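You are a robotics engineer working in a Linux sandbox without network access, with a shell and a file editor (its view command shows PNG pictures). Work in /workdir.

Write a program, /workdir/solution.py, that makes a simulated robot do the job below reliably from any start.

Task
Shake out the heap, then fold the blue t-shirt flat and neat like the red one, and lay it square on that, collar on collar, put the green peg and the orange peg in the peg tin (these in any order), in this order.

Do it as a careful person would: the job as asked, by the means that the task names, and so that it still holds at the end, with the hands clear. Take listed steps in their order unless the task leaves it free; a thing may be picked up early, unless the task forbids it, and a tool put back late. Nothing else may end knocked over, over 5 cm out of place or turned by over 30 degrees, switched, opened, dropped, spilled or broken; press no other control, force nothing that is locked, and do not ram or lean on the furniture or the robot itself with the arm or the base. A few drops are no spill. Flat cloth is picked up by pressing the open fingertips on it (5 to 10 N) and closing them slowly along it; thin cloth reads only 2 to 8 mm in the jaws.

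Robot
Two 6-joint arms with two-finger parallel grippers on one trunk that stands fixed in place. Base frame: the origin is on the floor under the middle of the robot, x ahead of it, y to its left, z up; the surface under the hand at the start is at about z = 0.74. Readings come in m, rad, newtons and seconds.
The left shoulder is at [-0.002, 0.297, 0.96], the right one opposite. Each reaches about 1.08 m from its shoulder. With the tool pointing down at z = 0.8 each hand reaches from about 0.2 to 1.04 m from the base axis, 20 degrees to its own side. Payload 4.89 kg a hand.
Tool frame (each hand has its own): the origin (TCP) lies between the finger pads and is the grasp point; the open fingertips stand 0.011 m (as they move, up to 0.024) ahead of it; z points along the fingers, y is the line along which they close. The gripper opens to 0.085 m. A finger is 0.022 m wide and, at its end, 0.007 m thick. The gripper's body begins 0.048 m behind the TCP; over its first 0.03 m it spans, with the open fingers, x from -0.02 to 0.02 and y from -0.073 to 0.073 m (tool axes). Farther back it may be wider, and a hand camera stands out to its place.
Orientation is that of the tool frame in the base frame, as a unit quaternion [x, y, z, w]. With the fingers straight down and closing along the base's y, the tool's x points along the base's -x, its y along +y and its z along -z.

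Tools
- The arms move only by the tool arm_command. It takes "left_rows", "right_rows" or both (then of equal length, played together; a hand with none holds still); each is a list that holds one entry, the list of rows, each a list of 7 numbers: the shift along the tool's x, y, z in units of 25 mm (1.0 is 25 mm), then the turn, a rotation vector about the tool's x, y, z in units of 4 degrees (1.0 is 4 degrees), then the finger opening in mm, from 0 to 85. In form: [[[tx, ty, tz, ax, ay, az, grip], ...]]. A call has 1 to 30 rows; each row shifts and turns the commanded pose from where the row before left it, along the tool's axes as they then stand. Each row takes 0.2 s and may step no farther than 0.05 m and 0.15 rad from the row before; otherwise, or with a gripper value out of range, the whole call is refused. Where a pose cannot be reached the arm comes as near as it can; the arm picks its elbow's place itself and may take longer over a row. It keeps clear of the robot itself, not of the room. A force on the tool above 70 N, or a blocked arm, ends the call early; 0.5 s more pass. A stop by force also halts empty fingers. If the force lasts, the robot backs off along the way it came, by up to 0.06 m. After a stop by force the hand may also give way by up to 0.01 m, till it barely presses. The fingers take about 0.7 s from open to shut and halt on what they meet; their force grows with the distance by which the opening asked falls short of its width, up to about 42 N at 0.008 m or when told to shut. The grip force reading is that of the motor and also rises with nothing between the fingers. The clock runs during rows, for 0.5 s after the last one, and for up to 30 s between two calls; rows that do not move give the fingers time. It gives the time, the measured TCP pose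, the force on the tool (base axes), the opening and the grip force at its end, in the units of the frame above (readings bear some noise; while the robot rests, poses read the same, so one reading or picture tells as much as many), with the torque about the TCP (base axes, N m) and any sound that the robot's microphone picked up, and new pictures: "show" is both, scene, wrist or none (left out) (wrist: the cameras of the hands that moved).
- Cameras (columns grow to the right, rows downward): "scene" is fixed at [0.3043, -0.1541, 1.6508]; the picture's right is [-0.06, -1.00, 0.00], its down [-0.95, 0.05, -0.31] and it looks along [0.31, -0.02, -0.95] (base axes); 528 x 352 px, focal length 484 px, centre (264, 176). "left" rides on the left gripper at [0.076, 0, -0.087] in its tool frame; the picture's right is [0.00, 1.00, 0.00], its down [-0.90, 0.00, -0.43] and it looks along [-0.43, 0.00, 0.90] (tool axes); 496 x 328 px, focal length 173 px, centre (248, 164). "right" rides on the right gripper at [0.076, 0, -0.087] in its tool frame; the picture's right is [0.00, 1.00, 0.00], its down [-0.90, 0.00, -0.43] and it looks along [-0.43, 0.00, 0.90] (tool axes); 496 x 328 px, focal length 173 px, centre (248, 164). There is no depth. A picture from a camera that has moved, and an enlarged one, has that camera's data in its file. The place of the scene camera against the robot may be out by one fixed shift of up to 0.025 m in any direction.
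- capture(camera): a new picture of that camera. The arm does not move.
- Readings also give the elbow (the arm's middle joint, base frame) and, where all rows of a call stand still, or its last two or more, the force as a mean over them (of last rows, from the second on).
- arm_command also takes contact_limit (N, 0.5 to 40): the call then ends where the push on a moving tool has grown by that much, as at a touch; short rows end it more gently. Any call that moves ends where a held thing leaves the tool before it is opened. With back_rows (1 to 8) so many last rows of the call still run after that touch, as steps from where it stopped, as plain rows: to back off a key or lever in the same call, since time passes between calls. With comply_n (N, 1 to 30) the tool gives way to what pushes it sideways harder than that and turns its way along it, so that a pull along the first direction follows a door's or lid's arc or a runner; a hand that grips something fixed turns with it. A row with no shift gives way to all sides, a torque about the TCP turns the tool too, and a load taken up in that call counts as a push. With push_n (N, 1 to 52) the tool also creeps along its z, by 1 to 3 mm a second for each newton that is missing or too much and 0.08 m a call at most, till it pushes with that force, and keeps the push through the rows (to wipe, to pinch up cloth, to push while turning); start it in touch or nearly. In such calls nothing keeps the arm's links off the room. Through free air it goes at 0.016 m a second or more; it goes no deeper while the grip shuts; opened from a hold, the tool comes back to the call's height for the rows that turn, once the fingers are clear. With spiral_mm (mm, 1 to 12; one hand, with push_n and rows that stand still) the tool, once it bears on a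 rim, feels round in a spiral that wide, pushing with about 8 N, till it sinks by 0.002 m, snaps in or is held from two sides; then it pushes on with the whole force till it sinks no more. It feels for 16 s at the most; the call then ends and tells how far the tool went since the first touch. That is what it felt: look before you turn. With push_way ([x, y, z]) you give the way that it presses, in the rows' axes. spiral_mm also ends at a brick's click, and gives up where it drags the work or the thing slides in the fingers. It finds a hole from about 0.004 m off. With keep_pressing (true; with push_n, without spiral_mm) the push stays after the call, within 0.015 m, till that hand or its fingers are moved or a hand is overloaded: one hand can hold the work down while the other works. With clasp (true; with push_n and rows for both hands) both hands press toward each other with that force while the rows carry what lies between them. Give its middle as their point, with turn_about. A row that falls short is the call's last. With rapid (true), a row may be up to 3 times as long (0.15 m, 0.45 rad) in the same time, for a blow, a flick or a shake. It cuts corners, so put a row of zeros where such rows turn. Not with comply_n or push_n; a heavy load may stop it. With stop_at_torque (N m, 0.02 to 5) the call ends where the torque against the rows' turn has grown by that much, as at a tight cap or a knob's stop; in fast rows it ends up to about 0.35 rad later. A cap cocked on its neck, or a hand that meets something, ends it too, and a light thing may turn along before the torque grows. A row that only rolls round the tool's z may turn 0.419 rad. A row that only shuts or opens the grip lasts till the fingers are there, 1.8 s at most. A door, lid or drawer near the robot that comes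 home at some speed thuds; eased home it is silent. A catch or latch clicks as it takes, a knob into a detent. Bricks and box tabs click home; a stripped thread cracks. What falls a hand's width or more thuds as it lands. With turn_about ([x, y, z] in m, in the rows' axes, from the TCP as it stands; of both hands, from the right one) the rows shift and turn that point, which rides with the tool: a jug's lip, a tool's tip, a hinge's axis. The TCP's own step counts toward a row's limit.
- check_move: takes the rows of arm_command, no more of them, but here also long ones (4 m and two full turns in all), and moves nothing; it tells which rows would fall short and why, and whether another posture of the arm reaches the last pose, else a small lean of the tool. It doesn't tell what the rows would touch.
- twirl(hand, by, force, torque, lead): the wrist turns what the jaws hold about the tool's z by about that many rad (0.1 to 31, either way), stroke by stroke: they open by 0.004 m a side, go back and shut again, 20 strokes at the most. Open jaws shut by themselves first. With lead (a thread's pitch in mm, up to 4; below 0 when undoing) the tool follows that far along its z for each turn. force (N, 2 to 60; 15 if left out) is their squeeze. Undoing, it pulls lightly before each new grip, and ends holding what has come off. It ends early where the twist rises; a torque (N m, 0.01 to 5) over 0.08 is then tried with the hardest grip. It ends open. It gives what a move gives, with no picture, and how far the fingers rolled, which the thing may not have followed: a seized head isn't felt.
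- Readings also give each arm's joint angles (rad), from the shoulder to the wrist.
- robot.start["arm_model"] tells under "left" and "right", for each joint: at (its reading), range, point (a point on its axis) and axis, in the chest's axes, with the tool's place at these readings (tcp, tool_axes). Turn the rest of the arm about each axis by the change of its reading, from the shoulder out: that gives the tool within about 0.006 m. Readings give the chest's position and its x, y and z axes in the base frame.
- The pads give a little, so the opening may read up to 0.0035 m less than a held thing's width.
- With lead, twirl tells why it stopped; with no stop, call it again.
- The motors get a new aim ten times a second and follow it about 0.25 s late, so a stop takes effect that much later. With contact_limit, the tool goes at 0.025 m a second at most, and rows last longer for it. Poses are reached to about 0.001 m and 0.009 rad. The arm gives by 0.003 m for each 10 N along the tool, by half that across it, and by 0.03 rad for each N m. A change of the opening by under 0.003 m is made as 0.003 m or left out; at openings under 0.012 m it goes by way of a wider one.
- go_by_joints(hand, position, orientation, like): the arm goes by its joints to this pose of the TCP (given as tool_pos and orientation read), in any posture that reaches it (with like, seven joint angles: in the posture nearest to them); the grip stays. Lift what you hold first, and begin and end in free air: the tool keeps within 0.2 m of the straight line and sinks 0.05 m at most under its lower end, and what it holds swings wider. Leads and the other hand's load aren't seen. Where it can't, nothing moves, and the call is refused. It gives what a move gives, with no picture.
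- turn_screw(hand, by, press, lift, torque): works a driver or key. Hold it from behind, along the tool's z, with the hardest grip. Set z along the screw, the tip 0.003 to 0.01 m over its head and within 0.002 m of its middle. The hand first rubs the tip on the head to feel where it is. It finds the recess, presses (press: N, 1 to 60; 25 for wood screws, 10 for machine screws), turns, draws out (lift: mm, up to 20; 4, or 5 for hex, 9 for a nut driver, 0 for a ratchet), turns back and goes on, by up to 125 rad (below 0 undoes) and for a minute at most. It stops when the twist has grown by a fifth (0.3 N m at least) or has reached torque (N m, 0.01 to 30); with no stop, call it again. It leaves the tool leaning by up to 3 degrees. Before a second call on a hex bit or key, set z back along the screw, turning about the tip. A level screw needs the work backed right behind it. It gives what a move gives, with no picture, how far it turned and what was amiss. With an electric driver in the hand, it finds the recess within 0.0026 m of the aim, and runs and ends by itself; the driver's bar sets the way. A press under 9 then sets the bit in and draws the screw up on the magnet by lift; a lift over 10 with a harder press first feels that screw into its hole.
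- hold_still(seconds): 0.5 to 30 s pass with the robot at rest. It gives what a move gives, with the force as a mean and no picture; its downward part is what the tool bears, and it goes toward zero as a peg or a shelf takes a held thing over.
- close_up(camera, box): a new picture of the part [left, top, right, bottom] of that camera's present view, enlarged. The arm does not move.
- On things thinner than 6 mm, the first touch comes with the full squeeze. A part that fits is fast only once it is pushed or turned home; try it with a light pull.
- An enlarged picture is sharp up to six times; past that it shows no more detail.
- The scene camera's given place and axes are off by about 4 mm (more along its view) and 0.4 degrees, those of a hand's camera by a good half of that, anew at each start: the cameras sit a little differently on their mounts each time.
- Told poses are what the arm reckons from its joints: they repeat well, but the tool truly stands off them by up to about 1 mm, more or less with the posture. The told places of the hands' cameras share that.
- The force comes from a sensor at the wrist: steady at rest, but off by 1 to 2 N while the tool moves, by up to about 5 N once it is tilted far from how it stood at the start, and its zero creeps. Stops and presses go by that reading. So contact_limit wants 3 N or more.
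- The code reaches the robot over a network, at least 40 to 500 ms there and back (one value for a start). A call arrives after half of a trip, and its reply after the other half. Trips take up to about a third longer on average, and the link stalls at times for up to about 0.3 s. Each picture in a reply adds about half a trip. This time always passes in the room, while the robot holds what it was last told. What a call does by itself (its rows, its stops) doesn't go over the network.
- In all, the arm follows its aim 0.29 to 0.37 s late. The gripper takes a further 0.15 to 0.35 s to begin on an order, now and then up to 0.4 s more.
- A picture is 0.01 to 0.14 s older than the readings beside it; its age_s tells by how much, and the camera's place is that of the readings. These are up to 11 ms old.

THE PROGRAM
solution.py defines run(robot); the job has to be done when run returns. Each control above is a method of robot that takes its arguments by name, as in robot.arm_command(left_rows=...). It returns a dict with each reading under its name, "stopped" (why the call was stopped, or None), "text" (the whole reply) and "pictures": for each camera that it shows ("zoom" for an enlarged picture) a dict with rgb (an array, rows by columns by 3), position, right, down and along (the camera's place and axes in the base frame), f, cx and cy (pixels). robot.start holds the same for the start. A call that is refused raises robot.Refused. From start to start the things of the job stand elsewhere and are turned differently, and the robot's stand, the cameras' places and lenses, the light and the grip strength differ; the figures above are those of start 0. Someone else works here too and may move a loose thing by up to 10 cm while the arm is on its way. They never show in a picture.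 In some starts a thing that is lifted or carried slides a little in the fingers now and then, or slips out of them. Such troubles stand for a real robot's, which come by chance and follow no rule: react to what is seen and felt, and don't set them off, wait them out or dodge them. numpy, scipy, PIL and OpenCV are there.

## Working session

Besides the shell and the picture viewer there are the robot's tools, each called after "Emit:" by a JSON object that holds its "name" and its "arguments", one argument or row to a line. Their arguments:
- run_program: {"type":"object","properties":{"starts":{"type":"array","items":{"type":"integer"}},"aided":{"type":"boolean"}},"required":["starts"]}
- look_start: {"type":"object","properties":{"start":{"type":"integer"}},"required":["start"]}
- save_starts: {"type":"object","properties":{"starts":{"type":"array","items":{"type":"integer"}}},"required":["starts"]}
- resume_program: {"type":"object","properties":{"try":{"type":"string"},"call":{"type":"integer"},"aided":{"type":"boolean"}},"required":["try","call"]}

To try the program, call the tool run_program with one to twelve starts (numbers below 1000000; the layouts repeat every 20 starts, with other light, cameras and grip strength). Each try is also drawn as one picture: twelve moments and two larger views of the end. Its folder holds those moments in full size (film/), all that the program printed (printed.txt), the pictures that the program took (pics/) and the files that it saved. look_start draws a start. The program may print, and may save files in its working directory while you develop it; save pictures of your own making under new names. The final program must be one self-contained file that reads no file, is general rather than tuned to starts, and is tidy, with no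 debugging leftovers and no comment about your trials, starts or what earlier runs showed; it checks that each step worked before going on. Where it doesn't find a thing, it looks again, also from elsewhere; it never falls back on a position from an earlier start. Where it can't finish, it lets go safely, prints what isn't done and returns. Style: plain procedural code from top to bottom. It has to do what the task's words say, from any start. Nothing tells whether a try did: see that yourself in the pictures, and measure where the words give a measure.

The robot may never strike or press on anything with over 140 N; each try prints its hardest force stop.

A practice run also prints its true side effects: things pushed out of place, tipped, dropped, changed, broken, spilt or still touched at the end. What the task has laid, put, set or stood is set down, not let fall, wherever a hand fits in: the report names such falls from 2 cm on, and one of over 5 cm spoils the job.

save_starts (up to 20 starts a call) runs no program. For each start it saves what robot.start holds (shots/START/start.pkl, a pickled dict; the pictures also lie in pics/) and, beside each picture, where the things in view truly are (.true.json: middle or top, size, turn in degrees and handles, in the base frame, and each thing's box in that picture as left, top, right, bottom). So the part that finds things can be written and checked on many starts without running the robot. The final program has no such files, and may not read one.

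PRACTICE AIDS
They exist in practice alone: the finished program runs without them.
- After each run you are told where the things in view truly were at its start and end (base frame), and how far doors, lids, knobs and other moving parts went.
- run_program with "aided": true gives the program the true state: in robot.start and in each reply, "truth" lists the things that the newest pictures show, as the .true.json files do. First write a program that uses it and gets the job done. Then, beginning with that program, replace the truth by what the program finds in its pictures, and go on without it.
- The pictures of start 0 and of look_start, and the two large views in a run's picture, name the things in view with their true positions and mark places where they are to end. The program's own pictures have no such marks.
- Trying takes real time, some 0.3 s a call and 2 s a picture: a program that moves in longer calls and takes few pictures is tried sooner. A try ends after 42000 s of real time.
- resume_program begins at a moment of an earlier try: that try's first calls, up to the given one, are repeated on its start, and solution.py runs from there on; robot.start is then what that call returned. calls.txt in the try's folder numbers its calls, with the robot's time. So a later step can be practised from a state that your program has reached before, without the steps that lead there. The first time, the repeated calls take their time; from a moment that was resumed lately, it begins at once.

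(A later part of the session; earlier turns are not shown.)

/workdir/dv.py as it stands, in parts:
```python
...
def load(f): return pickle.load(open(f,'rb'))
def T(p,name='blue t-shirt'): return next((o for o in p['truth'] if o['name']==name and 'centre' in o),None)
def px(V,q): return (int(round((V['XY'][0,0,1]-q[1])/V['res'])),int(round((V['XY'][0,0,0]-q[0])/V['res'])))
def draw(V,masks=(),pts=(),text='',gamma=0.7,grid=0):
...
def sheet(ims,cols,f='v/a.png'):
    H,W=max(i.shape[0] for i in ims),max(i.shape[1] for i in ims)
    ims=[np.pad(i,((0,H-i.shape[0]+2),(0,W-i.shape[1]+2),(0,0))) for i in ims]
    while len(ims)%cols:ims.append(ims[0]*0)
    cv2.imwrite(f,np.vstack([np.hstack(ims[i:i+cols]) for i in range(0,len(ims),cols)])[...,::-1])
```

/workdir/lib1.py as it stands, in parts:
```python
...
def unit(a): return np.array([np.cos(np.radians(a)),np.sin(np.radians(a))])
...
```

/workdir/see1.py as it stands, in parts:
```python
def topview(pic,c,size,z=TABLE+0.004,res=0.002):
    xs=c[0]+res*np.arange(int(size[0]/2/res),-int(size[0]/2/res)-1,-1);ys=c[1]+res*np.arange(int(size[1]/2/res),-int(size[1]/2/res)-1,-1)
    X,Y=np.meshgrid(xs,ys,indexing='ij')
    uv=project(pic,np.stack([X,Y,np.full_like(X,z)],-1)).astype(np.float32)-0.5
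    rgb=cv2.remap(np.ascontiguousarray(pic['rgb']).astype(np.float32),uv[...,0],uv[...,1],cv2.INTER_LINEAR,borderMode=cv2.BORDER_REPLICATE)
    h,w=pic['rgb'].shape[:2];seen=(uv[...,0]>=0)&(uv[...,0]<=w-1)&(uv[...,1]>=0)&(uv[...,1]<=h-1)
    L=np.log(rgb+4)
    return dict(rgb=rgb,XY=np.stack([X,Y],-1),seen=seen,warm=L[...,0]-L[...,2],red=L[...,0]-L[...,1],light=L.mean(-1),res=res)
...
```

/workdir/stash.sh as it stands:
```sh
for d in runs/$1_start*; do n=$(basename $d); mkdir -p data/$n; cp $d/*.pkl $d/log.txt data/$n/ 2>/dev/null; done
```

Emit:
{"name": "run_program", "arguments": {
  "starts": [246,247,249,252,253,255,256,258,257,240,245,259],
  "aided": true
}}

```text
start 246: the program ran to its end; ended at 253 s after 75 calls; force stops 0; side effects: none; picture: runs/009_start246/film.png
truly, at the start (base frame, m): blue t-shirt middle [0.533, -0.319, 0.773], its own corners (two of the hem, then the upper outer ends) [[0.461, -0.326, 0.741], [0.52, -0.314, 0.741], [0.586, -0.415, 0.741], [0.489, -0.238, 0.741]], the middle of its top edge [0.606, -0.323, 0.742], 19% lying open; green peg middle [0.64, -0.022, 0.748], turned -3.0 degrees; peg tin top [0.605, 0.135, 0.744], turned -90.0 degrees; orange peg middle [0.647, 0.046, 0.748], turned 6.0 degrees; blue rag middle [0.667, 0.342, 0.841], its own corners [[0.78, 0.253, 0.841], [0.758, 0.449, 0.841], [0.561, 0.428, 0.841], [0.583, 0.232, 0.841]], 100% lying open; peg tin middle [0.605, 0.135, 0.757], turned -90.0 degrees; folded red t-shirt middle [0.409, 0.037, 0.771], turned -82.0 degrees; spice mill leaflet middle [0.42, 0.425, 0.84], turned -90.0 degrees; folded cream t-shirt middle [0.42, 0.047, 0.75], turned -84.0 degrees; coffee tray leaflet middle [0.899, -0.335, 0.873], turned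 -90.0 degrees; bean jug middle [0.854, 0.328, 0.896], turned -70.0 degrees; filter lid middle [0.57, -0.713, 0.855], turned -90.0 degrees; drip filter middle [0.57, -0.713, 0.823], turned -90.0 degrees
truly, at the end (base frame, m): blue t-shirt middle [0.394, 0.027, 0.798], its own corners (two of the hem, then the upper outer ends) [[0.48, 0.114, 0.783], [0.484, -0.023, 0.794], [0.398, 0.033, 0.793], [0.404, -0.006, 0.798]], the middle of its top edge [0.495, 0.039, 0.785], 24% lying open; green peg middle [0.64, -0.022, 0.748], turned -3.0 degrees; peg tin top [0.605, 0.135, 0.744], turned -90.0 degrees; orange peg middle [0.647, 0.046, 0.748], turned 6.0 degrees; spice mill leaflet middle [0.42, 0.425, 0.84], turned -90.0 degrees; folded red t-shirt middle [0.408, 0.037, 0.771], turned -82.0 degrees; folded cream t-shirt middle [0.42, 0.047, 0.75], turned -84.0 degrees; blue rag middle [0.667, 0.342, 0.841], its own corners [[0.78, 0.253, 0.841], [0.758, 0.449, 0.841], [0.561, 0.428, 0.841], [0.583, 0.232, 0.841]], 100% lying open; bean jug middle [0.854, 0.328, 0.896], turned -70.0 degrees

start 247: the program ran to its end; ended at 256 s after 86 calls; force stops 0; side effects: none; picture: runs/009_start247/film.png
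truly, at the start (base frame, m): blue t-shirt middle [0.533, -0.369, 0.773], its own corners (two of the hem, then the upper outer ends) [[0.461, -0.376, 0.741], [0.521, -0.363, 0.741], [0.586, -0.464, 0.741], [0.49, -0.288, 0.741]], the middle of its top edge [0.606, -0.373, 0.742], 19% lying open; green peg middle [0.612, -0.057, 0.748], turned 3.0 degrees; peg tin top [0.605, 0.085, 0.744], turned -90.0 degrees; orange peg middle [0.612, -0.004, 0.748], turned 11.0 degrees; blue rag middle [0.667, 0.292, 0.841], its own corners [[0.78, 0.203, 0.841], [0.758, 0.399, 0.841], [0.561, 0.378, 0.841], [0.583, 0.182, 0.841]], 100% lying open; peg tin middle [0.605, 0.085, 0.757], turned -90.0 degrees; coffee tray leaflet middle [0.899, -0.385, 0.873], turned -90.0 degrees; filter lid middle [0.57, -0.763, 0.855], turned -90.0 degrees; drip filter middle [0.57, -0.763, 0.823], turned -90.0 degrees; bean jug middle [0.854, 0.278, 0.896], turned -70.0 degrees; folded red t-shirt middle [0.412, 0.018, 0.771], turned -93.0 degrees; folded cream t-shirt middle [0.422, 0.017, 0.75], turned -96.0 degrees; spice mill leaflet middle [0.42, 0.375, 0.84], turned -90.0 degrees; enamel cup middle [0.561, -0.759, 0.775], turned 160.0 degrees; wicker basket middle [0.803, -0.005, 0.77], turned -103.0 degrees
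truly, at the end (base frame, m): blue t-shirt middle [0.429, 0.023, 0.799], its own corners (two of the hem, then the upper outer ends) [[0.497, -0.005, 0.793], [0.476, 0.01, 0.806], [0.45, -0.072, 0.784], [0.536, 0.038, 0.757]], the middle of its top edge [0.518, 0.015, 0.788], 25% lying open; green peg middle [0.612, -0.057, 0.748], turned 3.0 degrees; peg tin top [0.605, 0.085, 0.744], turned -90.0 degrees; orange peg middle [0.612, -0.004, 0.748], turned 11.0 degrees; spice mill leaflet middle [0.42, 0.375, 0.84], turned -90.0 degrees; folded red t-shirt middle [0.415, 0.019, 0.771], turned -94.0 degrees; folded cream t-shirt middle [0.424, 0.018, 0.75], turned -96.0 degrees; blue rag middle [0.667, 0.292, 0.841], its own corners [[0.78, 0.203, 0.841], [0.758, 0.399, 0.841], [0.561, 0.378, 0.841], [0.583, 0.182, 0.841]], 100% lying open; peg tin middle [0.605, 0.085, 0.757], turned -90.0 degrees; bean jug middle [0.854, 0.278, 0.896], turned -70.0 degrees

start 249: the program crashed; ended at 149 s after 56 calls; force stops 0; side effects: none; picture: runs/009_start249/film.png
truly, at the start (base frame, m): blue t-shirt middle [0.533, -0.419, 0.773], its own corners (two of the hem, then the upper outer ends) [[0.461, -0.426, 0.741], [0.521, -0.413, 0.741], [0.586, -0.514, 0.741], [0.49, -0.338, 0.741]], the middle of its top edge [0.606, -0.423, 0.742], 19% lying open; green peg middle [0.656, -0.098, 0.748], turned 6.0 degrees; peg tin top [0.605, 0.035, 0.744], turned -90.0 degrees; orange peg middle [0.617, -0.054, 0.748], turned -7.0 degrees; peg tin middle [0.605, 0.035, 0.757], turned -90.0 degrees; blue rag middle [0.667, 0.242, 0.841], its own corners [[0.78, 0.153, 0.841], [0.758, 0.349, 0.841], [0.561, 0.328, 0.841], [0.583, 0.132, 0.841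]], 100% lying open; folded red t-shirt middle [0.414, -0.053, 0.771], turned -85.0 degrees; folded cream t-shirt middle [0.426, -0.045, 0.75], turned -87.0 degrees; bean jug middle [0.854, 0.228, 0.896], turned -70.0 degrees; spice mill leaflet middle [0.42, 0.325, 0.84], turned -90.0 degrees; wicker basket middle [0.813, -0.036, 0.77], turned -90.0 degrees; filter lid middle [0.57, -0.813, 0.855], turned -90.0 degrees; drip filter middle [0.57, -0.813, 0.823], turned -90.0 degrees
truly, at the end (base frame, m): blue t-shirt middle [0.488, -0.314, 0.753], its own corners (two of the hem, then the upper outer ends) [[0.675, -0.264, 0.767], [0.602, -0.322, 0.752], [0.528, -0.378, 0.771], [0.39, -0.228, 0.762]], the middle of its top edge [0.341, -0.344, 0.769], 39% lying open; green peg middle [0.656, -0.098, 0.748], turned 6.0 degrees; peg tin top [0.605, 0.035, 0.744], turned -90.0 degrees; orange peg middle [0.617, -0.054, 0.748], turned -7.0 degrees; peg tin middle [0.605, 0.035, 0.757], turned -90.0 degrees; blue rag middle [0.667, 0.242, 0.841], its own corners [[0.78, 0.153, 0.841], [0.758, 0.349, 0.841], [0.561, 0.328, 0.841], [0.583, 0.132, 0.841]], 100% lying open; folded red t-shirt middle [0.413, -0.051, 0.771], turned -84.0 degrees; folded cream t-shirt middle [0.425, -0.043, 0.75], turned -87.0 degrees; spice mill leaflet middle [0.42, 0.325, 0.84], turned -90.0 degrees; bean jug middle [0.854, 0.228, 0.896], turned -70.0 degrees; wicker basket middle [0.813, -0.036, 0.77], turned -90.0 degrees; coffee tray leaflet middle [0.899, -0.435, 0.873], turned -90.0 degrees
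Traceback (most recent call last):
  File "solution.py", line 321, in run
    mids=[(uu,*np.percentile(W[abs(U-uu)<0.01],[0.5,99.5])) for uu in np.arange(0.04,0.40,0.05)];print('strip',np.array(mids).T,U.min(),U.max())
               ~~~~~~~~~~~~~^^^^^^^^^^^^^^^^^^^^^^^^^^^^^^
IndexError: index -1 is out of bounds for axis 0 with size 0

start 252: the program ran to its end; ended at 278 s after 85 calls; force stops 0; side effects: none; picture: runs/009_start252/film.png
truly, at the start (base frame, m): blue t-shirt middle [0.583, -0.369, 0.773], its own corners (two of the hem, then the upper outer ends) [[0.511, -0.376, 0.741], [0.571, -0.363, 0.741], [0.636, -0.464, 0.741], [0.54, -0.288, 0.741]], the middle of its top edge [0.656, -0.373, 0.742], 19% lying open; green peg middle [0.65, -0.067, 0.748], turned 11.0 degrees; peg tin top [0.655, 0.085, 0.744], turned -90.0 degrees; orange peg middle [0.655, -0.013, 0.748], turned 15.0 degrees; folded red t-shirt middle [0.457, 0.037, 0.771], turned -86.0 degrees; peg tin middle [0.655, 0.085, 0.757], turned -90.0 degrees; folded cream t-shirt middle [0.469, 0.043, 0.75], turned -89.0 degrees; blue rag middle [0.717, 0.292, 0.841], its own corners [[0.83, 0.203, 0.841], [0.808, 0.399, 0.841], [0.611, 0.378, 0.841], [0.633, 0.182, 0.841]], 100% lying open; spice mill leaflet middle [0.47, 0.375, 0.84], turned -90.0 degrees; wicker basket middle [0.812, 0.012, 0.77], turned -91.0 degrees
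truly, at the end (base frame, m): blue t-shirt middle [0.434, 0.03, 0.798], its own corners (two of the hem, then the upper outer ends) [[0.531, 0.052, 0.794], [0.505, 0.031, 0.805], [0.418, -0.008, 0.791], [0.438, 0.024, 0.802]], the middle of its top edge [0.539, 0.028, 0.787], 22% lying open; green peg middle [0.65, -0.067, 0.748], turned 11.0 degrees; peg tin top [0.655, 0.085, 0.744], turned -90.0 degrees; orange peg middle [0.655, -0.013, 0.748], turned 15.0 degrees; spice mill leaflet middle [0.47, 0.375, 0.84], turned -90.0 degrees; folded red t-shirt middle [0.457, 0.037, 0.771], turned -86.0 degrees; folded cream t-shirt middle [0.469, 0.043, 0.75], turned -89.0 degrees; blue rag middle [0.717, 0.292, 0.841], its own corners [[0.83, 0.203, 0.841], [0.808, 0.399, 0.841], [0.611, 0.378, 0.841], [0.633, 0.182, 0.841]], 100% lying open; peg tin middle [0.655, 0.085, 0.757], turned -90.0 degrees; bean jug middle [0.904, 0.278, 0.896], turned -70.0 degrees

start 253: the program ran to its end; ended at 250 s after 79 calls; force stops 0; side effects: none; picture: runs/009_start253/film.png
truly, at the start (base frame, m): blue t-shirt middle [0.483, -0.419, 0.773], its own corners (two of the hem, then the upper outer ends) [[0.411, -0.426, 0.741], [0.471, -0.413, 0.741], [0.536, -0.514, 0.741], [0.44, -0.338, 0.741]], the middle of its top edge [0.556, -0.423, 0.742], 19% lying open; green peg middle [0.555, -0.133, 0.748], turned -38.0 degrees; peg tin top [0.57, 0.033, 0.744], turned -84.0 degrees; orange peg middle [0.554, -0.055, 0.748], turned 2.0 degrees; filter lid middle [0.52, -0.813, 0.855], turned -90.0 degrees; blue rag middle [0.617, 0.242, 0.841], its own corners [[0.73, 0.153, 0.841], [0.708, 0.349, 0.841], [0.511, 0.328, 0.841], [0.533, 0.132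, 0.841]], 100% lying open; drip filter middle [0.52, -0.813, 0.823], turned -90.0 degrees; peg tin middle [0.57, 0.033, 0.757], turned -84.0 degrees; bean jug middle [0.804, 0.228, 0.896], turned -70.0 degrees; enamel cup middle [0.511, -0.809, 0.775], turned 160.0 degrees; wicker basket middle [0.74, -0.026, 0.77], turned -92.0 degrees; folded red t-shirt middle [0.355, -0.054, 0.771], turned -92.0 degrees; spice mill leaflet middle [0.37, 0.325, 0.84], turned -90.0 degrees; coffee tray leaflet middle [0.849, -0.435, 0.873], turned -90.0 degrees; folded cream t-shirt middle [0.365, -0.053, 0.75], turned -95.0 degrees; sugar lid middle [0.52, -0.917, 0.794], turned -90.0 degrees
truly, at the end (base frame, m): blue t-shirt middle [0.424, -0.101, 0.788], its own corners (two of the hem, then the upper outer ends) [[0.611, -0.117, 0.742], [0.492, -0.175, 0.791], [0.273, -0.117, 0.807], [0.476, -0.089, 0.75]], the middle of its top edge [0.43, -0.122, 0.783], 30% lying open; peg tin top [0.57, 0.033, 0.744], turned -84.0 degrees; orange peg middle [0.554, -0.055, 0.748], turned 2.0 degrees; spice mill leaflet middle [0.37, 0.325, 0.84], turned -90.0 degrees; folded red t-shirt middle [0.355, -0.054, 0.771], turned -92.0 degrees; folded cream t-shirt middle [0.365, -0.053, 0.75], turned -95.0 degrees; blue rag middle [0.617, 0.242, 0.841], its own corners [[0.73, 0.153, 0.841], [0.708, 0.349, 0.841], [0.511, 0.328, 0.841], [0.533, 0.132, 0.841]], 100% lying open; dry crust middle [0.796, 0.535, 0.855], turned -57.0 degrees

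start 255: the program crashed; ended at 154 s after 56 calls; force stops 0; side effects: none; picture: runs/009_start255/film.png
truly, at the start (base frame, m): blue t-shirt middle [0.483, -0.369, 0.773], its own corners (two of the hem, then the upper outer ends) [[0.411, -0.376, 0.741], [0.47, -0.364, 0.741], [0.536, -0.465, 0.741], [0.439, -0.288, 0.741]], the middle of its top edge [0.556, -0.373, 0.742], 19% lying open; green peg middle [0.565, -0.077, 0.748], turned -31.0 degrees; peg tin top [0.555, 0.085, 0.744], turned -90.0 degrees; orange peg middle [0.559, 0.004, 0.748], turned 9.0 degrees; blue rag middle [0.617, 0.292, 0.841], its own corners [[0.73, 0.203, 0.841], [0.708, 0.399, 0.841], [0.511, 0.378, 0.841], [0.533, 0.182, 0.841]], 100% lying open; peg tin middle [0.555, 0.085, 0.757], turned -90.0 degrees; bean jug middle [0.804, 0.278, 0.896], turned -70.0 degrees; coffee tray leaflet middle [0.849, -0.385, 0.873], turned -90.0 degrees; folded red t-shirt middle [0.359, -0.035, 0.771], turned -83.0 degrees; spice mill leaflet middle [0.37, 0.375, 0.84], turned -90.0 degrees; folded cream t-shirt middle [0.371, -0.025, 0.75], turned -85.0 degrees; wicker basket middle [0.769, 0.003, 0.77], turned -78.0 degrees
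truly, at the end (base frame, m): blue t-shirt middle [0.479, -0.314, 0.754], its own corners (two of the hem, then the upper outer ends) [[0.645, -0.257, 0.755], [0.631, -0.288, 0.769], [0.376, -0.318, 0.758], [0.475, -0.32, 0.755]], the middle of its top edge [0.351, -0.357, 0.746], 35% lying open; green peg middle [0.565, -0.077, 0.748], turned -31.0 degrees; peg tin top [0.555, 0.085, 0.744], turned -90.0 degrees; orange peg middle [0.559, 0.004, 0.748], turned 9.0 degrees; peg tin middle [0.555, 0.085, 0.757], turned -90.0 degrees; blue rag middle [0.617, 0.292, 0.841], its own corners [[0.73, 0.203, 0.841], [0.708, 0.399, 0.841], [0.511, 0.378, 0.841], [0.533, 0.182, 0.841]], 100% lying open; folded red t-shirt middle [0.352, -0.02, 0.771], turned -76.0 degrees; folded cream t-shirt middle [0.366, -0.013, 0.75], turned -82.0 degrees; spice mill leaflet middle [0.37, 0.375, 0.84], turned -90.0 degrees; bean jug middle [0.804, 0.278, 0.896], turned -70.0 degrees; wicker basket middle [0.769, 0.003, 0.77], turned -78.0 degrees; coffee tray leaflet middle [0.849, -0.385, 0.873], turned -90.0 degrees
Traceback (most recent call last):
  File "solution.py", line 321, in run
    mids=[(uu,*np.percentile(W[abs(U-uu)<0.01],[0.5,99.5])) for uu in np.arange(0.04,0.40,0.05)];print('strip',np.array(mids).T,U.min(),U.max())
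               ~~~~~~~~~~~~~^^^^^^^^^^^^^^^^^^^^^^^^^^^^^^
IndexError: index -1 is out of bounds for axis 0 with size 0

start 256: the program ran to its end; ended at 219 s after 67 calls; force stops 0; side effects: none; picture: runs/009_start256/film.png
truly, at the start (base frame, m): blue t-shirt middle [0.483, -0.369, 0.773], its own corners (two of the hem, then the upper outer ends) [[0.411, -0.376, 0.741], [0.471, -0.363, 0.741], [0.536, -0.464, 0.741], [0.44, -0.288, 0.741]], the middle of its top edge [0.556, -0.373, 0.742], 19% lying open; green peg middle [0.56, -0.072, 0.748], turned 91.0 degrees; peg tin top [0.555, 0.085, 0.744], turned -90.0 degrees; orange peg middle [0.558, -0.001, 0.748], turned 9.0 degrees; filter lid middle [0.52, -0.763, 0.855], turned -90.0 degrees; drip filter middle [0.52, -0.763, 0.823], turned -90.0 degrees; blue rag middle [0.617, 0.292, 0.841], its own corners [[0.73, 0.203, 0.841], [0.708, 0.399, 0.841], [0.511, 0.378, 0.841], [0.533, 0.182, 0.841]], 100% lying open; enamel cup middle [0.511, -0.759, 0.775], turned 160.0 degrees; peg tin middle [0.555, 0.085, 0.757], turned -90.0 degrees; coffee tray leaflet middle [0.849, -0.385, 0.873], turned -90.0 degrees; bean jug middle [0.804, 0.278, 0.896], turned -70.0 degrees; wicker basket middle [0.724, 0.022, 0.77], turned -95.0 degrees; folded red t-shirt middle [0.356, -0.001, 0.771], turned -84.0 degrees; sugar lid middle [0.52, -0.867, 0.794], turned -90.0 degrees; spice mill leaflet middle [0.37, 0.375, 0.84], turned -90.0 degrees; checked napkin middle [0.737, -0.822, 0.76], its own corners [[0.742, -0.7, 0.753], [0.733, -0.805, 0.74], [0.695, -0.938, 0.741], [0.784, -0.807, 0.756]], 24% lying open
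truly, at the end (base frame, m): blue t-shirt middle [0.356, -0.006, 0.801], its own corners (two of the hem, then the upper outer ends) [[0.441, 0.032, 0.785], [0.427, -0.039, 0.795], [0.341, -0.015, 0.794], [0.38, -0.035, 0.814]], the middle of its top edge [0.464, -0.02, 0.789], 24% lying open; green peg middle [0.56, -0.072, 0.748], turned 91.0 degrees; peg tin top [0.555, 0.085, 0.744], turned -90.0 degrees; orange peg middle [0.558, -0.001, 0.748], turned 9.0 degrees; spice mill leaflet middle [0.37, 0.375, 0.84], turned -90.0 degrees; folded red t-shirt middle [0.356, -0.001, 0.771], turned -84.0 degrees; folded cream t-shirt middle [0.368, 0.007, 0.75], turned -87.0 degrees; blue rag middle [0.617, 0.292, 0.841], its own corners [[0.73, 0.203, 0.841], [0.708, 0.399, 0.841], [0.511, 0.378, 0.841], [0.533, 0.182, 0.841]], 100% lying open; bean jug middle [0.804, 0.278, 0.896], turned -70.0 degrees; peg tin middle [0.555, 0.085, 0.757], turned -90.0 degrees

start 258: the program ran to its end; ended at 257 s after 85 calls; force stops 0; side effects: none; picture: runs/009_start258/film.png
truly, at the start (base frame, m): blue t-shirt middle [0.583, -0.369, 0.773], its own corners (two of the hem, then the upper outer ends) [[0.511, -0.376, 0.741], [0.57, -0.364, 0.741], [0.636, -0.465, 0.741], [0.539, -0.288, 0.741]], the middle of its top edge [0.656, -0.373, 0.742], 19% lying open; green peg middle [0.641, -0.065, 0.748], turned -132.0 degrees; peg tin top [0.655, 0.085, 0.744], turned -90.0 degrees; orange peg middle [0.677, -0.001, 0.748], turned 11.0 degrees; blue rag middle [0.717, 0.292, 0.841], its own corners [[0.83, 0.203, 0.841], [0.808, 0.399, 0.841], [0.611, 0.378, 0.841], [0.633, 0.182, 0.841]], 100% lying open; peg tin middle [0.655, 0.085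, 0.757], turned -90.0 degrees; bean jug middle [0.904, 0.278, 0.896], turned -70.0 degrees; folded red t-shirt middle [0.455, 0.02, 0.771], turned -88.0 degrees; spice mill leaflet middle [0.47, 0.375, 0.84], turned -90.0 degrees; folded cream t-shirt middle [0.465, 0.025, 0.75], turned -90.0 degrees; wicker basket middle [0.836, 0.013, 0.77], turned -92.0 degrees; coffee tray leaflet middle [0.949, -0.385, 0.873], turned -90.0 degrees; filter lid middle [0.62, -0.763, 0.855], turned -90.0 degrees; drip filter middle [0.62, -0.763, 0.823], turned -90.0 degrees
truly, at the end (base frame, m): blue t-shirt middle [0.434, 0.018, 0.798], its own corners (two of the hem, then the upper outer ends) [[0.489, 0.044, 0.796], [0.496, -0.001, 0.791], [0.44, 0.02, 0.792], [0.471, -0.014, 0.808]], the middle of its top edge [0.552, 0.022, 0.783], 25% lying open; green peg middle [0.641, -0.065, 0.748], turned -132.0 degrees; peg tin top [0.655, 0.085, 0.744], turned -90.0 degrees; orange peg middle [0.677, -0.001, 0.748], turned 11.0 degrees; spice mill leaflet middle [0.47, 0.375, 0.84], turned -90.0 degrees; folded red t-shirt middle [0.455, 0.02, 0.771], turned -88.0 degrees; folded cream t-shirt middle [0.465, 0.025, 0.75], turned -90.0 degrees; blue rag middle [0.717, 0.292, 0.841], its own corners [[0.83, 0.203, 0.841], [0.808, 0.399, 0.841], [0.611, 0.378, 0.841], [0.633, 0.182, 0.841]], 100% lying open; peg tin middle [0.655, 0.085, 0.757], turned -90.0 degrees; bean jug middle [0.904, 0.278, 0.896], turned -70.0 degrees

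start 257: the program crashed; ended at 193 s after 65 calls; force stops 0; side effects: none; picture: runs/009_start257/film.png
truly, at the start (base frame, m): blue t-shirt middle [0.577, -0.481, 0.773], its own corners (two of the hem, then the upper outer ends) [[0.649, -0.474, 0.741], [0.59, -0.486, 0.741], [0.525, -0.385, 0.741], [0.621, -0.561, 0.741]], the middle of its top edge [0.504, -0.477, 0.742], 19% lying open; green peg middle [0.663, -0.177, 0.748], turned -12.0 degrees; peg tin top [0.655, -0.015, 0.744], turned -90.0 degrees; orange peg middle [0.686, -0.116, 0.748], turned 17.0 degrees; folded red t-shirt middle [0.462, -0.071, 0.771], turned -95.0 degrees; blue rag middle [0.717, 0.192, 0.841], its own corners [[0.83, 0.103, 0.841], [0.808, 0.299, 0.841], [0.611, 0.278, 0.841], [0.633, 0.082, 0.841]], 100% lying open; peg tin middle [0.655, -0.015, 0.757], turned -90.0 degrees; folded cream t-shirt middle [0.472, -0.073, 0.75], turned -98.0 degrees; spice mill leaflet middle [0.47, 0.275, 0.84], turned -90.0 degrees; bean jug middle [0.904, 0.178, 0.896], turned -70.0 degrees; wicker basket middle [0.851, -0.086, 0.77], turned -90.0 degrees
truly, at the end (base frame, m): blue t-shirt middle [0.572, -0.435, 0.757], its own corners (two of the hem, then the upper outer ends) [[0.747, -0.376, 0.759], [0.711, -0.401, 0.759], [0.583, -0.492, 0.77], [0.496, -0.45, 0.757]], the middle of its top edge [0.422, -0.496, 0.744], 38% lying open; green peg middle [0.663, -0.177, 0.748], turned -12.0 degrees; peg tin top [0.655, -0.015, 0.744], turned -90.0 degrees; orange peg middle [0.686, -0.116, 0.748], turned 17.0 degrees; peg tin middle [0.655, -0.015, 0.757], turned -90.0 degrees; blue rag middle [0.717, 0.192, 0.841], its own corners [[0.83, 0.103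, 0.841], [0.808, 0.299, 0.841], [0.611, 0.278, 0.841], [0.633, 0.082, 0.841]], 100% lying open; folded red t-shirt middle [0.462, -0.071, 0.771], turned -95.0 degrees; folded cream t-shirt middle [0.472, -0.073, 0.75], turned -98.0 degrees; spice mill leaflet middle [0.47, 0.275, 0.84], turned -90.0 degrees; bean jug middle [0.904, 0.178, 0.896], turned -70.0 degrees; wicker basket middle [0.851, -0.086, 0.77], turned -90.0 degrees; coffee tray leaflet middle [0.949, -0.485, 0.873], turned -90.0 degrees
Traceback (most recent call last):
  File "solution.py", line 321, in run
    mids=[(uu,*np.percentile(W[abs(U-uu)<0.01],[0.5,99.5])) for uu in np.arange(0.04,0.40,0.05)];print('strip',np.array(mids).T,U.min(),U.max())
               ~~~~~~~~~~~~~^^^^^^^^^^^^^^^^^^^^^^^^^^^^^^
IndexError: index -1 is out of bounds for axis 0 with size 0

start 240: the program ran to its end; ended at 260 s after 80 calls; force stops 0; side effects: none; picture: runs/009_start240/film.png
truly, at the start (base frame, m): blue t-shirt middle [0.577, -0.431, 0.773], its own corners (two of the hem, then the upper outer ends) [[0.649, -0.424, 0.741], [0.59, -0.436, 0.741], [0.525, -0.335, 0.741], [0.621, -0.511, 0.741]], the middle of its top edge [0.504, -0.427, 0.742], 19% lying open; green peg middle [0.656, -0.099, 0.748], turned -2.0 degrees; peg tin top [0.655, 0.035, 0.744], turned -90.0 degrees; orange peg middle [0.691, -0.059, 0.748], turned 5.0 degrees; folded red t-shirt middle [0.456, -0.006, 0.771], turned -89.0 degrees; peg tin middle [0.655, 0.035, 0.757], turned -90.0 degrees; folded cream t-shirt middle [0.466, -0.002, 0.75], turned -91.0 degrees; blue rag middle [0.717, 0.242, 0.841], its own corners [[0.83, 0.153, 0.841], [0.808, 0.349, 0.841], [0.611, 0.328, 0.841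], [0.633, 0.132, 0.841]], 100% lying open; filter lid middle [0.62, -0.813, 0.855], turned -90.0 degrees; spice mill leaflet middle [0.47, 0.325, 0.84], turned -90.0 degrees; drip filter middle [0.62, -0.813, 0.823], turned -90.0 degrees; enamel cup middle [0.611, -0.809, 0.775], turned 160.0 degrees; bean jug middle [0.904, 0.228, 0.896], turned -70.0 degrees; wicker basket middle [0.86, -0.04, 0.77], turned -90.0 degrees
truly, at the end (base frame, m): blue t-shirt middle [0.457, 0.007, 0.797], its own corners (two of the hem, then the upper outer ends) [[0.516, 0.098, 0.776], [0.49, -0.065, 0.811], [0.522, -0.026, 0.789], [0.5, 0.004, 0.808]], the middle of its top edge [0.577, 0.008, 0.778], 29% lying open; green peg middle [0.656, -0.099, 0.748], turned -2.0 degrees; peg tin top [0.655, 0.035, 0.744], turned -90.0 degrees; orange peg middle [0.691, -0.059, 0.748], turned 5.0 degrees; spice mill leaflet middle [0.47, 0.325, 0.84], turned -90.0 degrees; folded red t-shirt middle [0.456, -0.006, 0.771], turned -89.0 degrees; folded cream t-shirt middle [0.466, -0.002, 0.75], turned -91.0 degrees; blue rag middle [0.717, 0.242, 0.841], its own corners [[0.83, 0.153, 0.841], [0.808, 0.349, 0.841], [0.611, 0.328, 0.841], [0.633, 0.132, 0.841]], 100% lying open; peg tin middle [0.655, 0.035, 0.757], turned -90.0 degrees; dry crust middle [0.896, 0.535, 0.855], turned -57.0 degrees

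start 245: the program ran to its end; ended at 217 s after 74 calls; force stops 0; side effects: none; picture: runs/009_start245/film.png
truly, at the start (base frame, m): blue t-shirt middle [0.527, -0.381, 0.773], its own corners (two of the hem, then the upper outer ends) [[0.599, -0.374, 0.741], [0.54, -0.386, 0.741], [0.474, -0.285, 0.741], [0.571, -0.462, 0.741]], the middle of its top edge [0.454, -0.377, 0.742], 19% lying open; green peg middle [0.625, -0.066, 0.748], turned -31.0 degrees; peg tin top [0.605, 0.085, 0.744], turned -90.0 degrees; orange peg middle [0.62, 0.003, 0.748], turned 2.0 degrees; peg tin middle [0.605, 0.085, 0.757], turned -90.0 degrees; folded red t-shirt middle [0.406, 0.001, 0.771], turned -94.0 degrees; folded cream t-shirt middle [0.416, 0.001, 0.75], turned -96.0 degrees; blue rag middle [0.667, 0.292, 0.841], its own corners [[0.78, 0.203, 0.841], [0.758, 0.399, 0.841], [0.561, 0.378, 0.841], [0.583, 0.182, 0.841]], 100% lying open; coffee tray leaflet middle [0.899, -0.385, 0.873], turned -90.0 degrees; wicker basket middle [0.783, 0.004, 0.77], turned -92.0 degrees; filter lid middle [0.57, -0.763, 0.855], turned -90.0 degrees; bean jug middle [0.854, 0.278, 0.896], turned -70.0 degrees; spice mill leaflet middle [0.42, 0.375, 0.84], turned -90.0 degrees; drip filter middle [0.57, -0.763, 0.823], turned -90.0 degrees
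truly, at the end (base frame, m): blue t-shirt middle [0.403, 0.004, 0.802], its own corners (two of the hem, then the upper outer ends) [[0.5, 0.018, 0.788], [0.428, -0.115, 0.777], [0.46, -0.027, 0.789], [0.424, -0.014, 0.812]], the middle of its top edge [0.508, -0.014, 0.784], 24% lying open; green peg middle [0.625, -0.066, 0.748], turned -31.0 degrees; peg tin top [0.605, 0.085, 0.744], turned -90.0 degrees; orange peg middle [0.62, 0.003, 0.748], turned 2.0 degrees; spice mill leaflet middle [0.42, 0.375, 0.84], turned -90.0 degrees; folded red t-shirt middle [0.406, 0.001, 0.771], turned -94.0 degrees; folded cream t-shirt middle [0.416, 0.001, 0.75], turned -96.0 degrees; blue rag middle [0.667, 0.292, 0.841], its own corners [[0.78, 0.203, 0.841], [0.758, 0.399, 0.841], [0.561, 0.378, 0.841], [0.583, 0.182, 0.841]], 100% lying open; bean jug middle [0.854, 0.278, 0.896], turned -70.0 degrees; peg tin middle [0.605, 0.085, 0.757], turned -90.0 degrees

start 259: the program ran to its end; ended at 255 s after 73 calls; force stops 0; side effects: none; picture: runs/009_start259/film.png
truly, at the start (base frame, m): blue t-shirt middle [0.527, -0.431, 0.773], its own corners (two of the hem, then the upper outer ends) [[0.599, -0.424, 0.741], [0.54, -0.436, 0.741], [0.475, -0.335, 0.741], [0.571, -0.511, 0.741]], the middle of its top edge [0.454, -0.427, 0.742], 19% lying open; green peg middle [0.601, -0.124, 0.748], turned -21.0 degrees; peg tin top [0.605, 0.035, 0.744], turned -90.0 degrees; orange peg middle [0.59, -0.063, 0.748], turned 21.0 degrees; folded red t-shirt middle [0.398, -0.041, 0.771], turned -89.0 degrees; folded cream t-shirt middle [0.408, -0.037, 0.75], turned -91.0 degrees; peg tin middle [0.605, 0.035, 0.757], turned -90.0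 degrees; blue rag middle [0.667, 0.242, 0.841], its own corners [[0.78, 0.153, 0.841], [0.758, 0.349, 0.841], [0.561, 0.328, 0.841], [0.583, 0.132, 0.841]], 100% lying open; spice mill leaflet middle [0.42, 0.325, 0.84], turned -90.0 degrees; filter lid middle [0.57, -0.813, 0.855], turned -90.0 degrees
truly, at the end (base frame, m): blue t-shirt middle [0.378, -0.045, 0.799], its own corners (two of the hem, then the upper outer ends) [[0.459, -0.029, 0.783], [0.347, -0.114, 0.794], [0.382, -0.029, 0.793], [0.384, -0.077, 0.805]], the middle of its top edge [0.482, -0.034, 0.783], 22% lying open; green peg middle [0.601, -0.124, 0.748], turned -21.0 degrees; peg tin top [0.605, 0.035, 0.744], turned -90.0 degrees; orange peg middle [0.59, -0.063, 0.748], turned 21.0 degrees; spice mill leaflet middle [0.42, 0.325, 0.84], turned -90.0 degrees; folded red t-shirt middle [0.398, -0.041, 0.771], turned -89.0 degrees; folded cream t-shirt middle [0.408, -0.037, 0.75], turned -91.0 degrees; blue rag middle [0.667, 0.242, 0.841], its own corners [[0.78, 0.153, 0.841], [0.758, 0.349, 0.841], [0.561, 0.328, 0.841], [0.583, 0.132, 0.841]], 100% lying open; dry crust middle [0.846, 0.535, 0.855], turned -57.0 degrees; peg tin middle [0.605, 0.035, 0.757], turned -90.0 degrees
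```

```bash
cd /workdir; sh stash.sh 009; for d in data/009*; do echo $d $(head -1 $d/log.txt) $(grep -c MISSED $d/log.txt) $(grep -c SHORT $d/log.txt); done
cat > tv.py <<'E'
"""python3 tv.py cols res size_x size_y glob... : top views centred on the shirt's true middle"""
import sys
exec(open('/workdir/dv.py').read())
cols,res,sx,sy=int(sys.argv[1]),*map(float,sys.argv[2:5]);ims=[]
for g in sys.argv[5:]:
    for f in sorted(glob.glob('data/'+g+'.pkl')):
        p=load(f);o=T(p);end='end' in f or 'pressed' in f
        c=T(p,'folded red t-shirt')['centre'] if end else o['centre']
        V=topview(p,c,(sx,sy),0.80 if end else 0.755 if 'half' in f else 0.746,res)
        im=draw(V,[],o['own_corners']+[o['neck']],f.split('start')[-1][:-4],0.6,0.05)
        if end:
            r=T(p,'folded red t-shirt');u,v=unit(r['yaw']+90),unit(r['yaw']+180)
            cv2.polylines(im,[np.array([px(V,np.array(c[:2])+a*0.1145*u+b*0.0945*v) for a,b in((1,1),(1,-1),(-1,-1),(-1,1))])],True,(0,255,0),1)
        ims.append(im)
sheet(ims,cols)
E
python3 tv.py 4 0.0017 0.5 0.58 '009*/k*_lay1'
```

```text
data/009_start240 1 ('T', 'S2', 's', 'h', 0.085, 0, 'y', 'C4') 0 0
data/009_start245 1 ('T', 'S0', 'h', 'h', 0.085, 1, 'x', 'C3') 0 0
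data/009_start246 -1 ('O', 'S1', 'h', 'h', 0.085, 1, 'x', 'C2') 0 0
data/009_start247 -1 ('T', 'S1', 's', 's', 0.08, 1, 'y', 'C3') 0 0
data/009_start249 -1 ('O', 'S2', 's', 'h', 0.085, 1, 'x', 'C4') 0 0
data/009_start252 -1 ('T', 'S1', 'h', 'h', 0.08, 0, 'x', 'C1') 0 0
data/009_start253 -1 ('T', 'S1', 'h', 'h', 0.09, 1, 'x', 'C4') 2 0
data/009_start255 -1 ('T', 'S2', 'h', 'h', 0.075, 0, 'y', 'C2') 0 0
data/009_start256 -1 ('T', 'S0', 'h', 's', 0.09, 0, 'x', 'C3') 0 2
data/009_start257 1 ('T', 'S1', 'h', 'h', 0.08, 1, 'x', 'C2') 0 0
data/009_start258 -1 ('O', 'S1', 'h', 's', 0.08, 0, 'y', 'C1') 0 0
data/009_start259 1 ('O', 'S0', 'h', 'h', 0.08, 0, 'x', 'C1') 0 0
```

View /workdir/v/a.png

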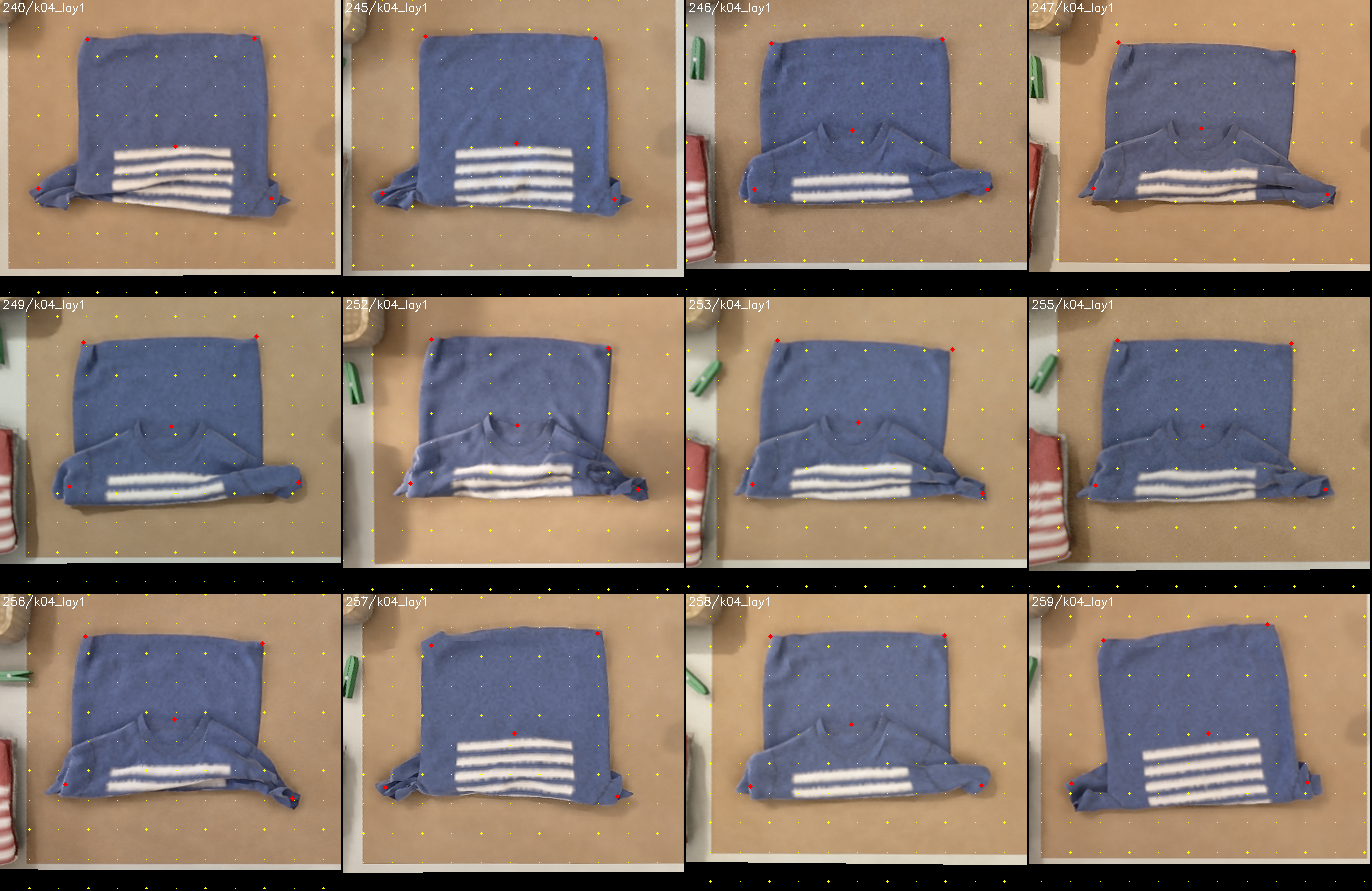

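```bash
cd /workdir; ls; ls data | head -50; ls data/009_start246*; cat tv.py; cat pv.py
```

```text
act1.py
data
dv.py
e.py
fake.py
lib0.py
lib1.py
m3.py
mk.py
mock.py
mont.py
pics
pv.py
runs
see1.py
sheet.py
shots
slots
solution.py
start0
stash.sh
tv.py
util.py
v
watch.log
watch.sh
x1.py
x2.py
x3.py
008_start220
008_start226
008_start229
008_start233
008_start235
008_start237
009_start240
009_start245
009_start246
009_start247
009_start249
009_start252
009_start253
009_start255
009_start256
009_start257
009_start258
009_start259
k01_mat.pkl
k02_pile.pkl
k03_heap.pkl
k04_lay1.pkl
k05_lay2.pkl
k06_olay2.pkl
k07_lay3.pkl
k08_olay3.pkl
k09_foldh.pkl
k10_folds.pkl
k11_ofolds.pkl
k12_foldh.pkl
k13_folds.pkl
k14_ofolds.pkl
k15_half.pkl
k16_ohalf.pkl
k17_scoop.pkl
k18_hang.pkl
k19_placed.pkl
k20_end.pkl
k21_oend.pkl
log.txt
"""python3 tv.py cols res size_x size_y glob... : top views centred on the shirt's true middle"""
import sys
exec(open('/workdir/dv.py').read())
cols,res,sx,sy=int(sys.argv[1]),*map(float,sys.argv[2:5]);ims=[]
for g in sys.argv[5:]:
    for f in sorted(glob.glob('data/'+g+'.pkl')):
        p=load(f);o=T(p);end='end' in f or 'pressed' in f
        c=T(p,'folded red t-shirt')['centre'] if end else o['centre']
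        V=topview(p,c,(sx,sy),0.80 if end else 0.755 if 'half' in f else 0.746,res)
        im=draw(V,[],o['own_corners']+[o['neck']],f.split('start')[-1][:-4],0.6,0.05)
        if end:
            r=T(p,'folded red t-shirt');u,v=unit(r['yaw']+90),unit(r['yaw']+180)
            cv2.polylines(im,[np.array([px(V,np.array(c[:2])+a*0.1145*u+b*0.0945*v) for a,b in((1,1),(1,-1),(-1,-1),(-1,1))])],True,(0,255,0),1)
        ims.append(im)
sheet(ims,cols)
"""python3 pv.py cols scale file... : raw pictures side by side"""
import sys,pickle,cv2,numpy as np,glob
cols,scale=int(sys.argv[1]),float(sys.argv[2]);ims=[]
for g in sys.argv[3:]:
    for f in sorted(glob.glob(g)):
        im=np.ascontiguousarray(pickle.load(open(f,'rb'))['rgb']);im=cv2.resize(im,(int(496*scale),int(328*scale)),interpolation=cv2.INTER_AREA if scale<1 else cv2.INTER_CUBIC)
        cv2.putText(im,f.split('start')[-1][:-4],(2,12),0,0.4,(255,255,0),1);ims.append(im)
while len(ims)%cols:ims.append(ims[0]*0)
cv2.imwrite('v/a.png',np.vstack([np.hstack(ims[i:i+cols]) for i in range(0,len(ims),cols)])[...,::-1])
```

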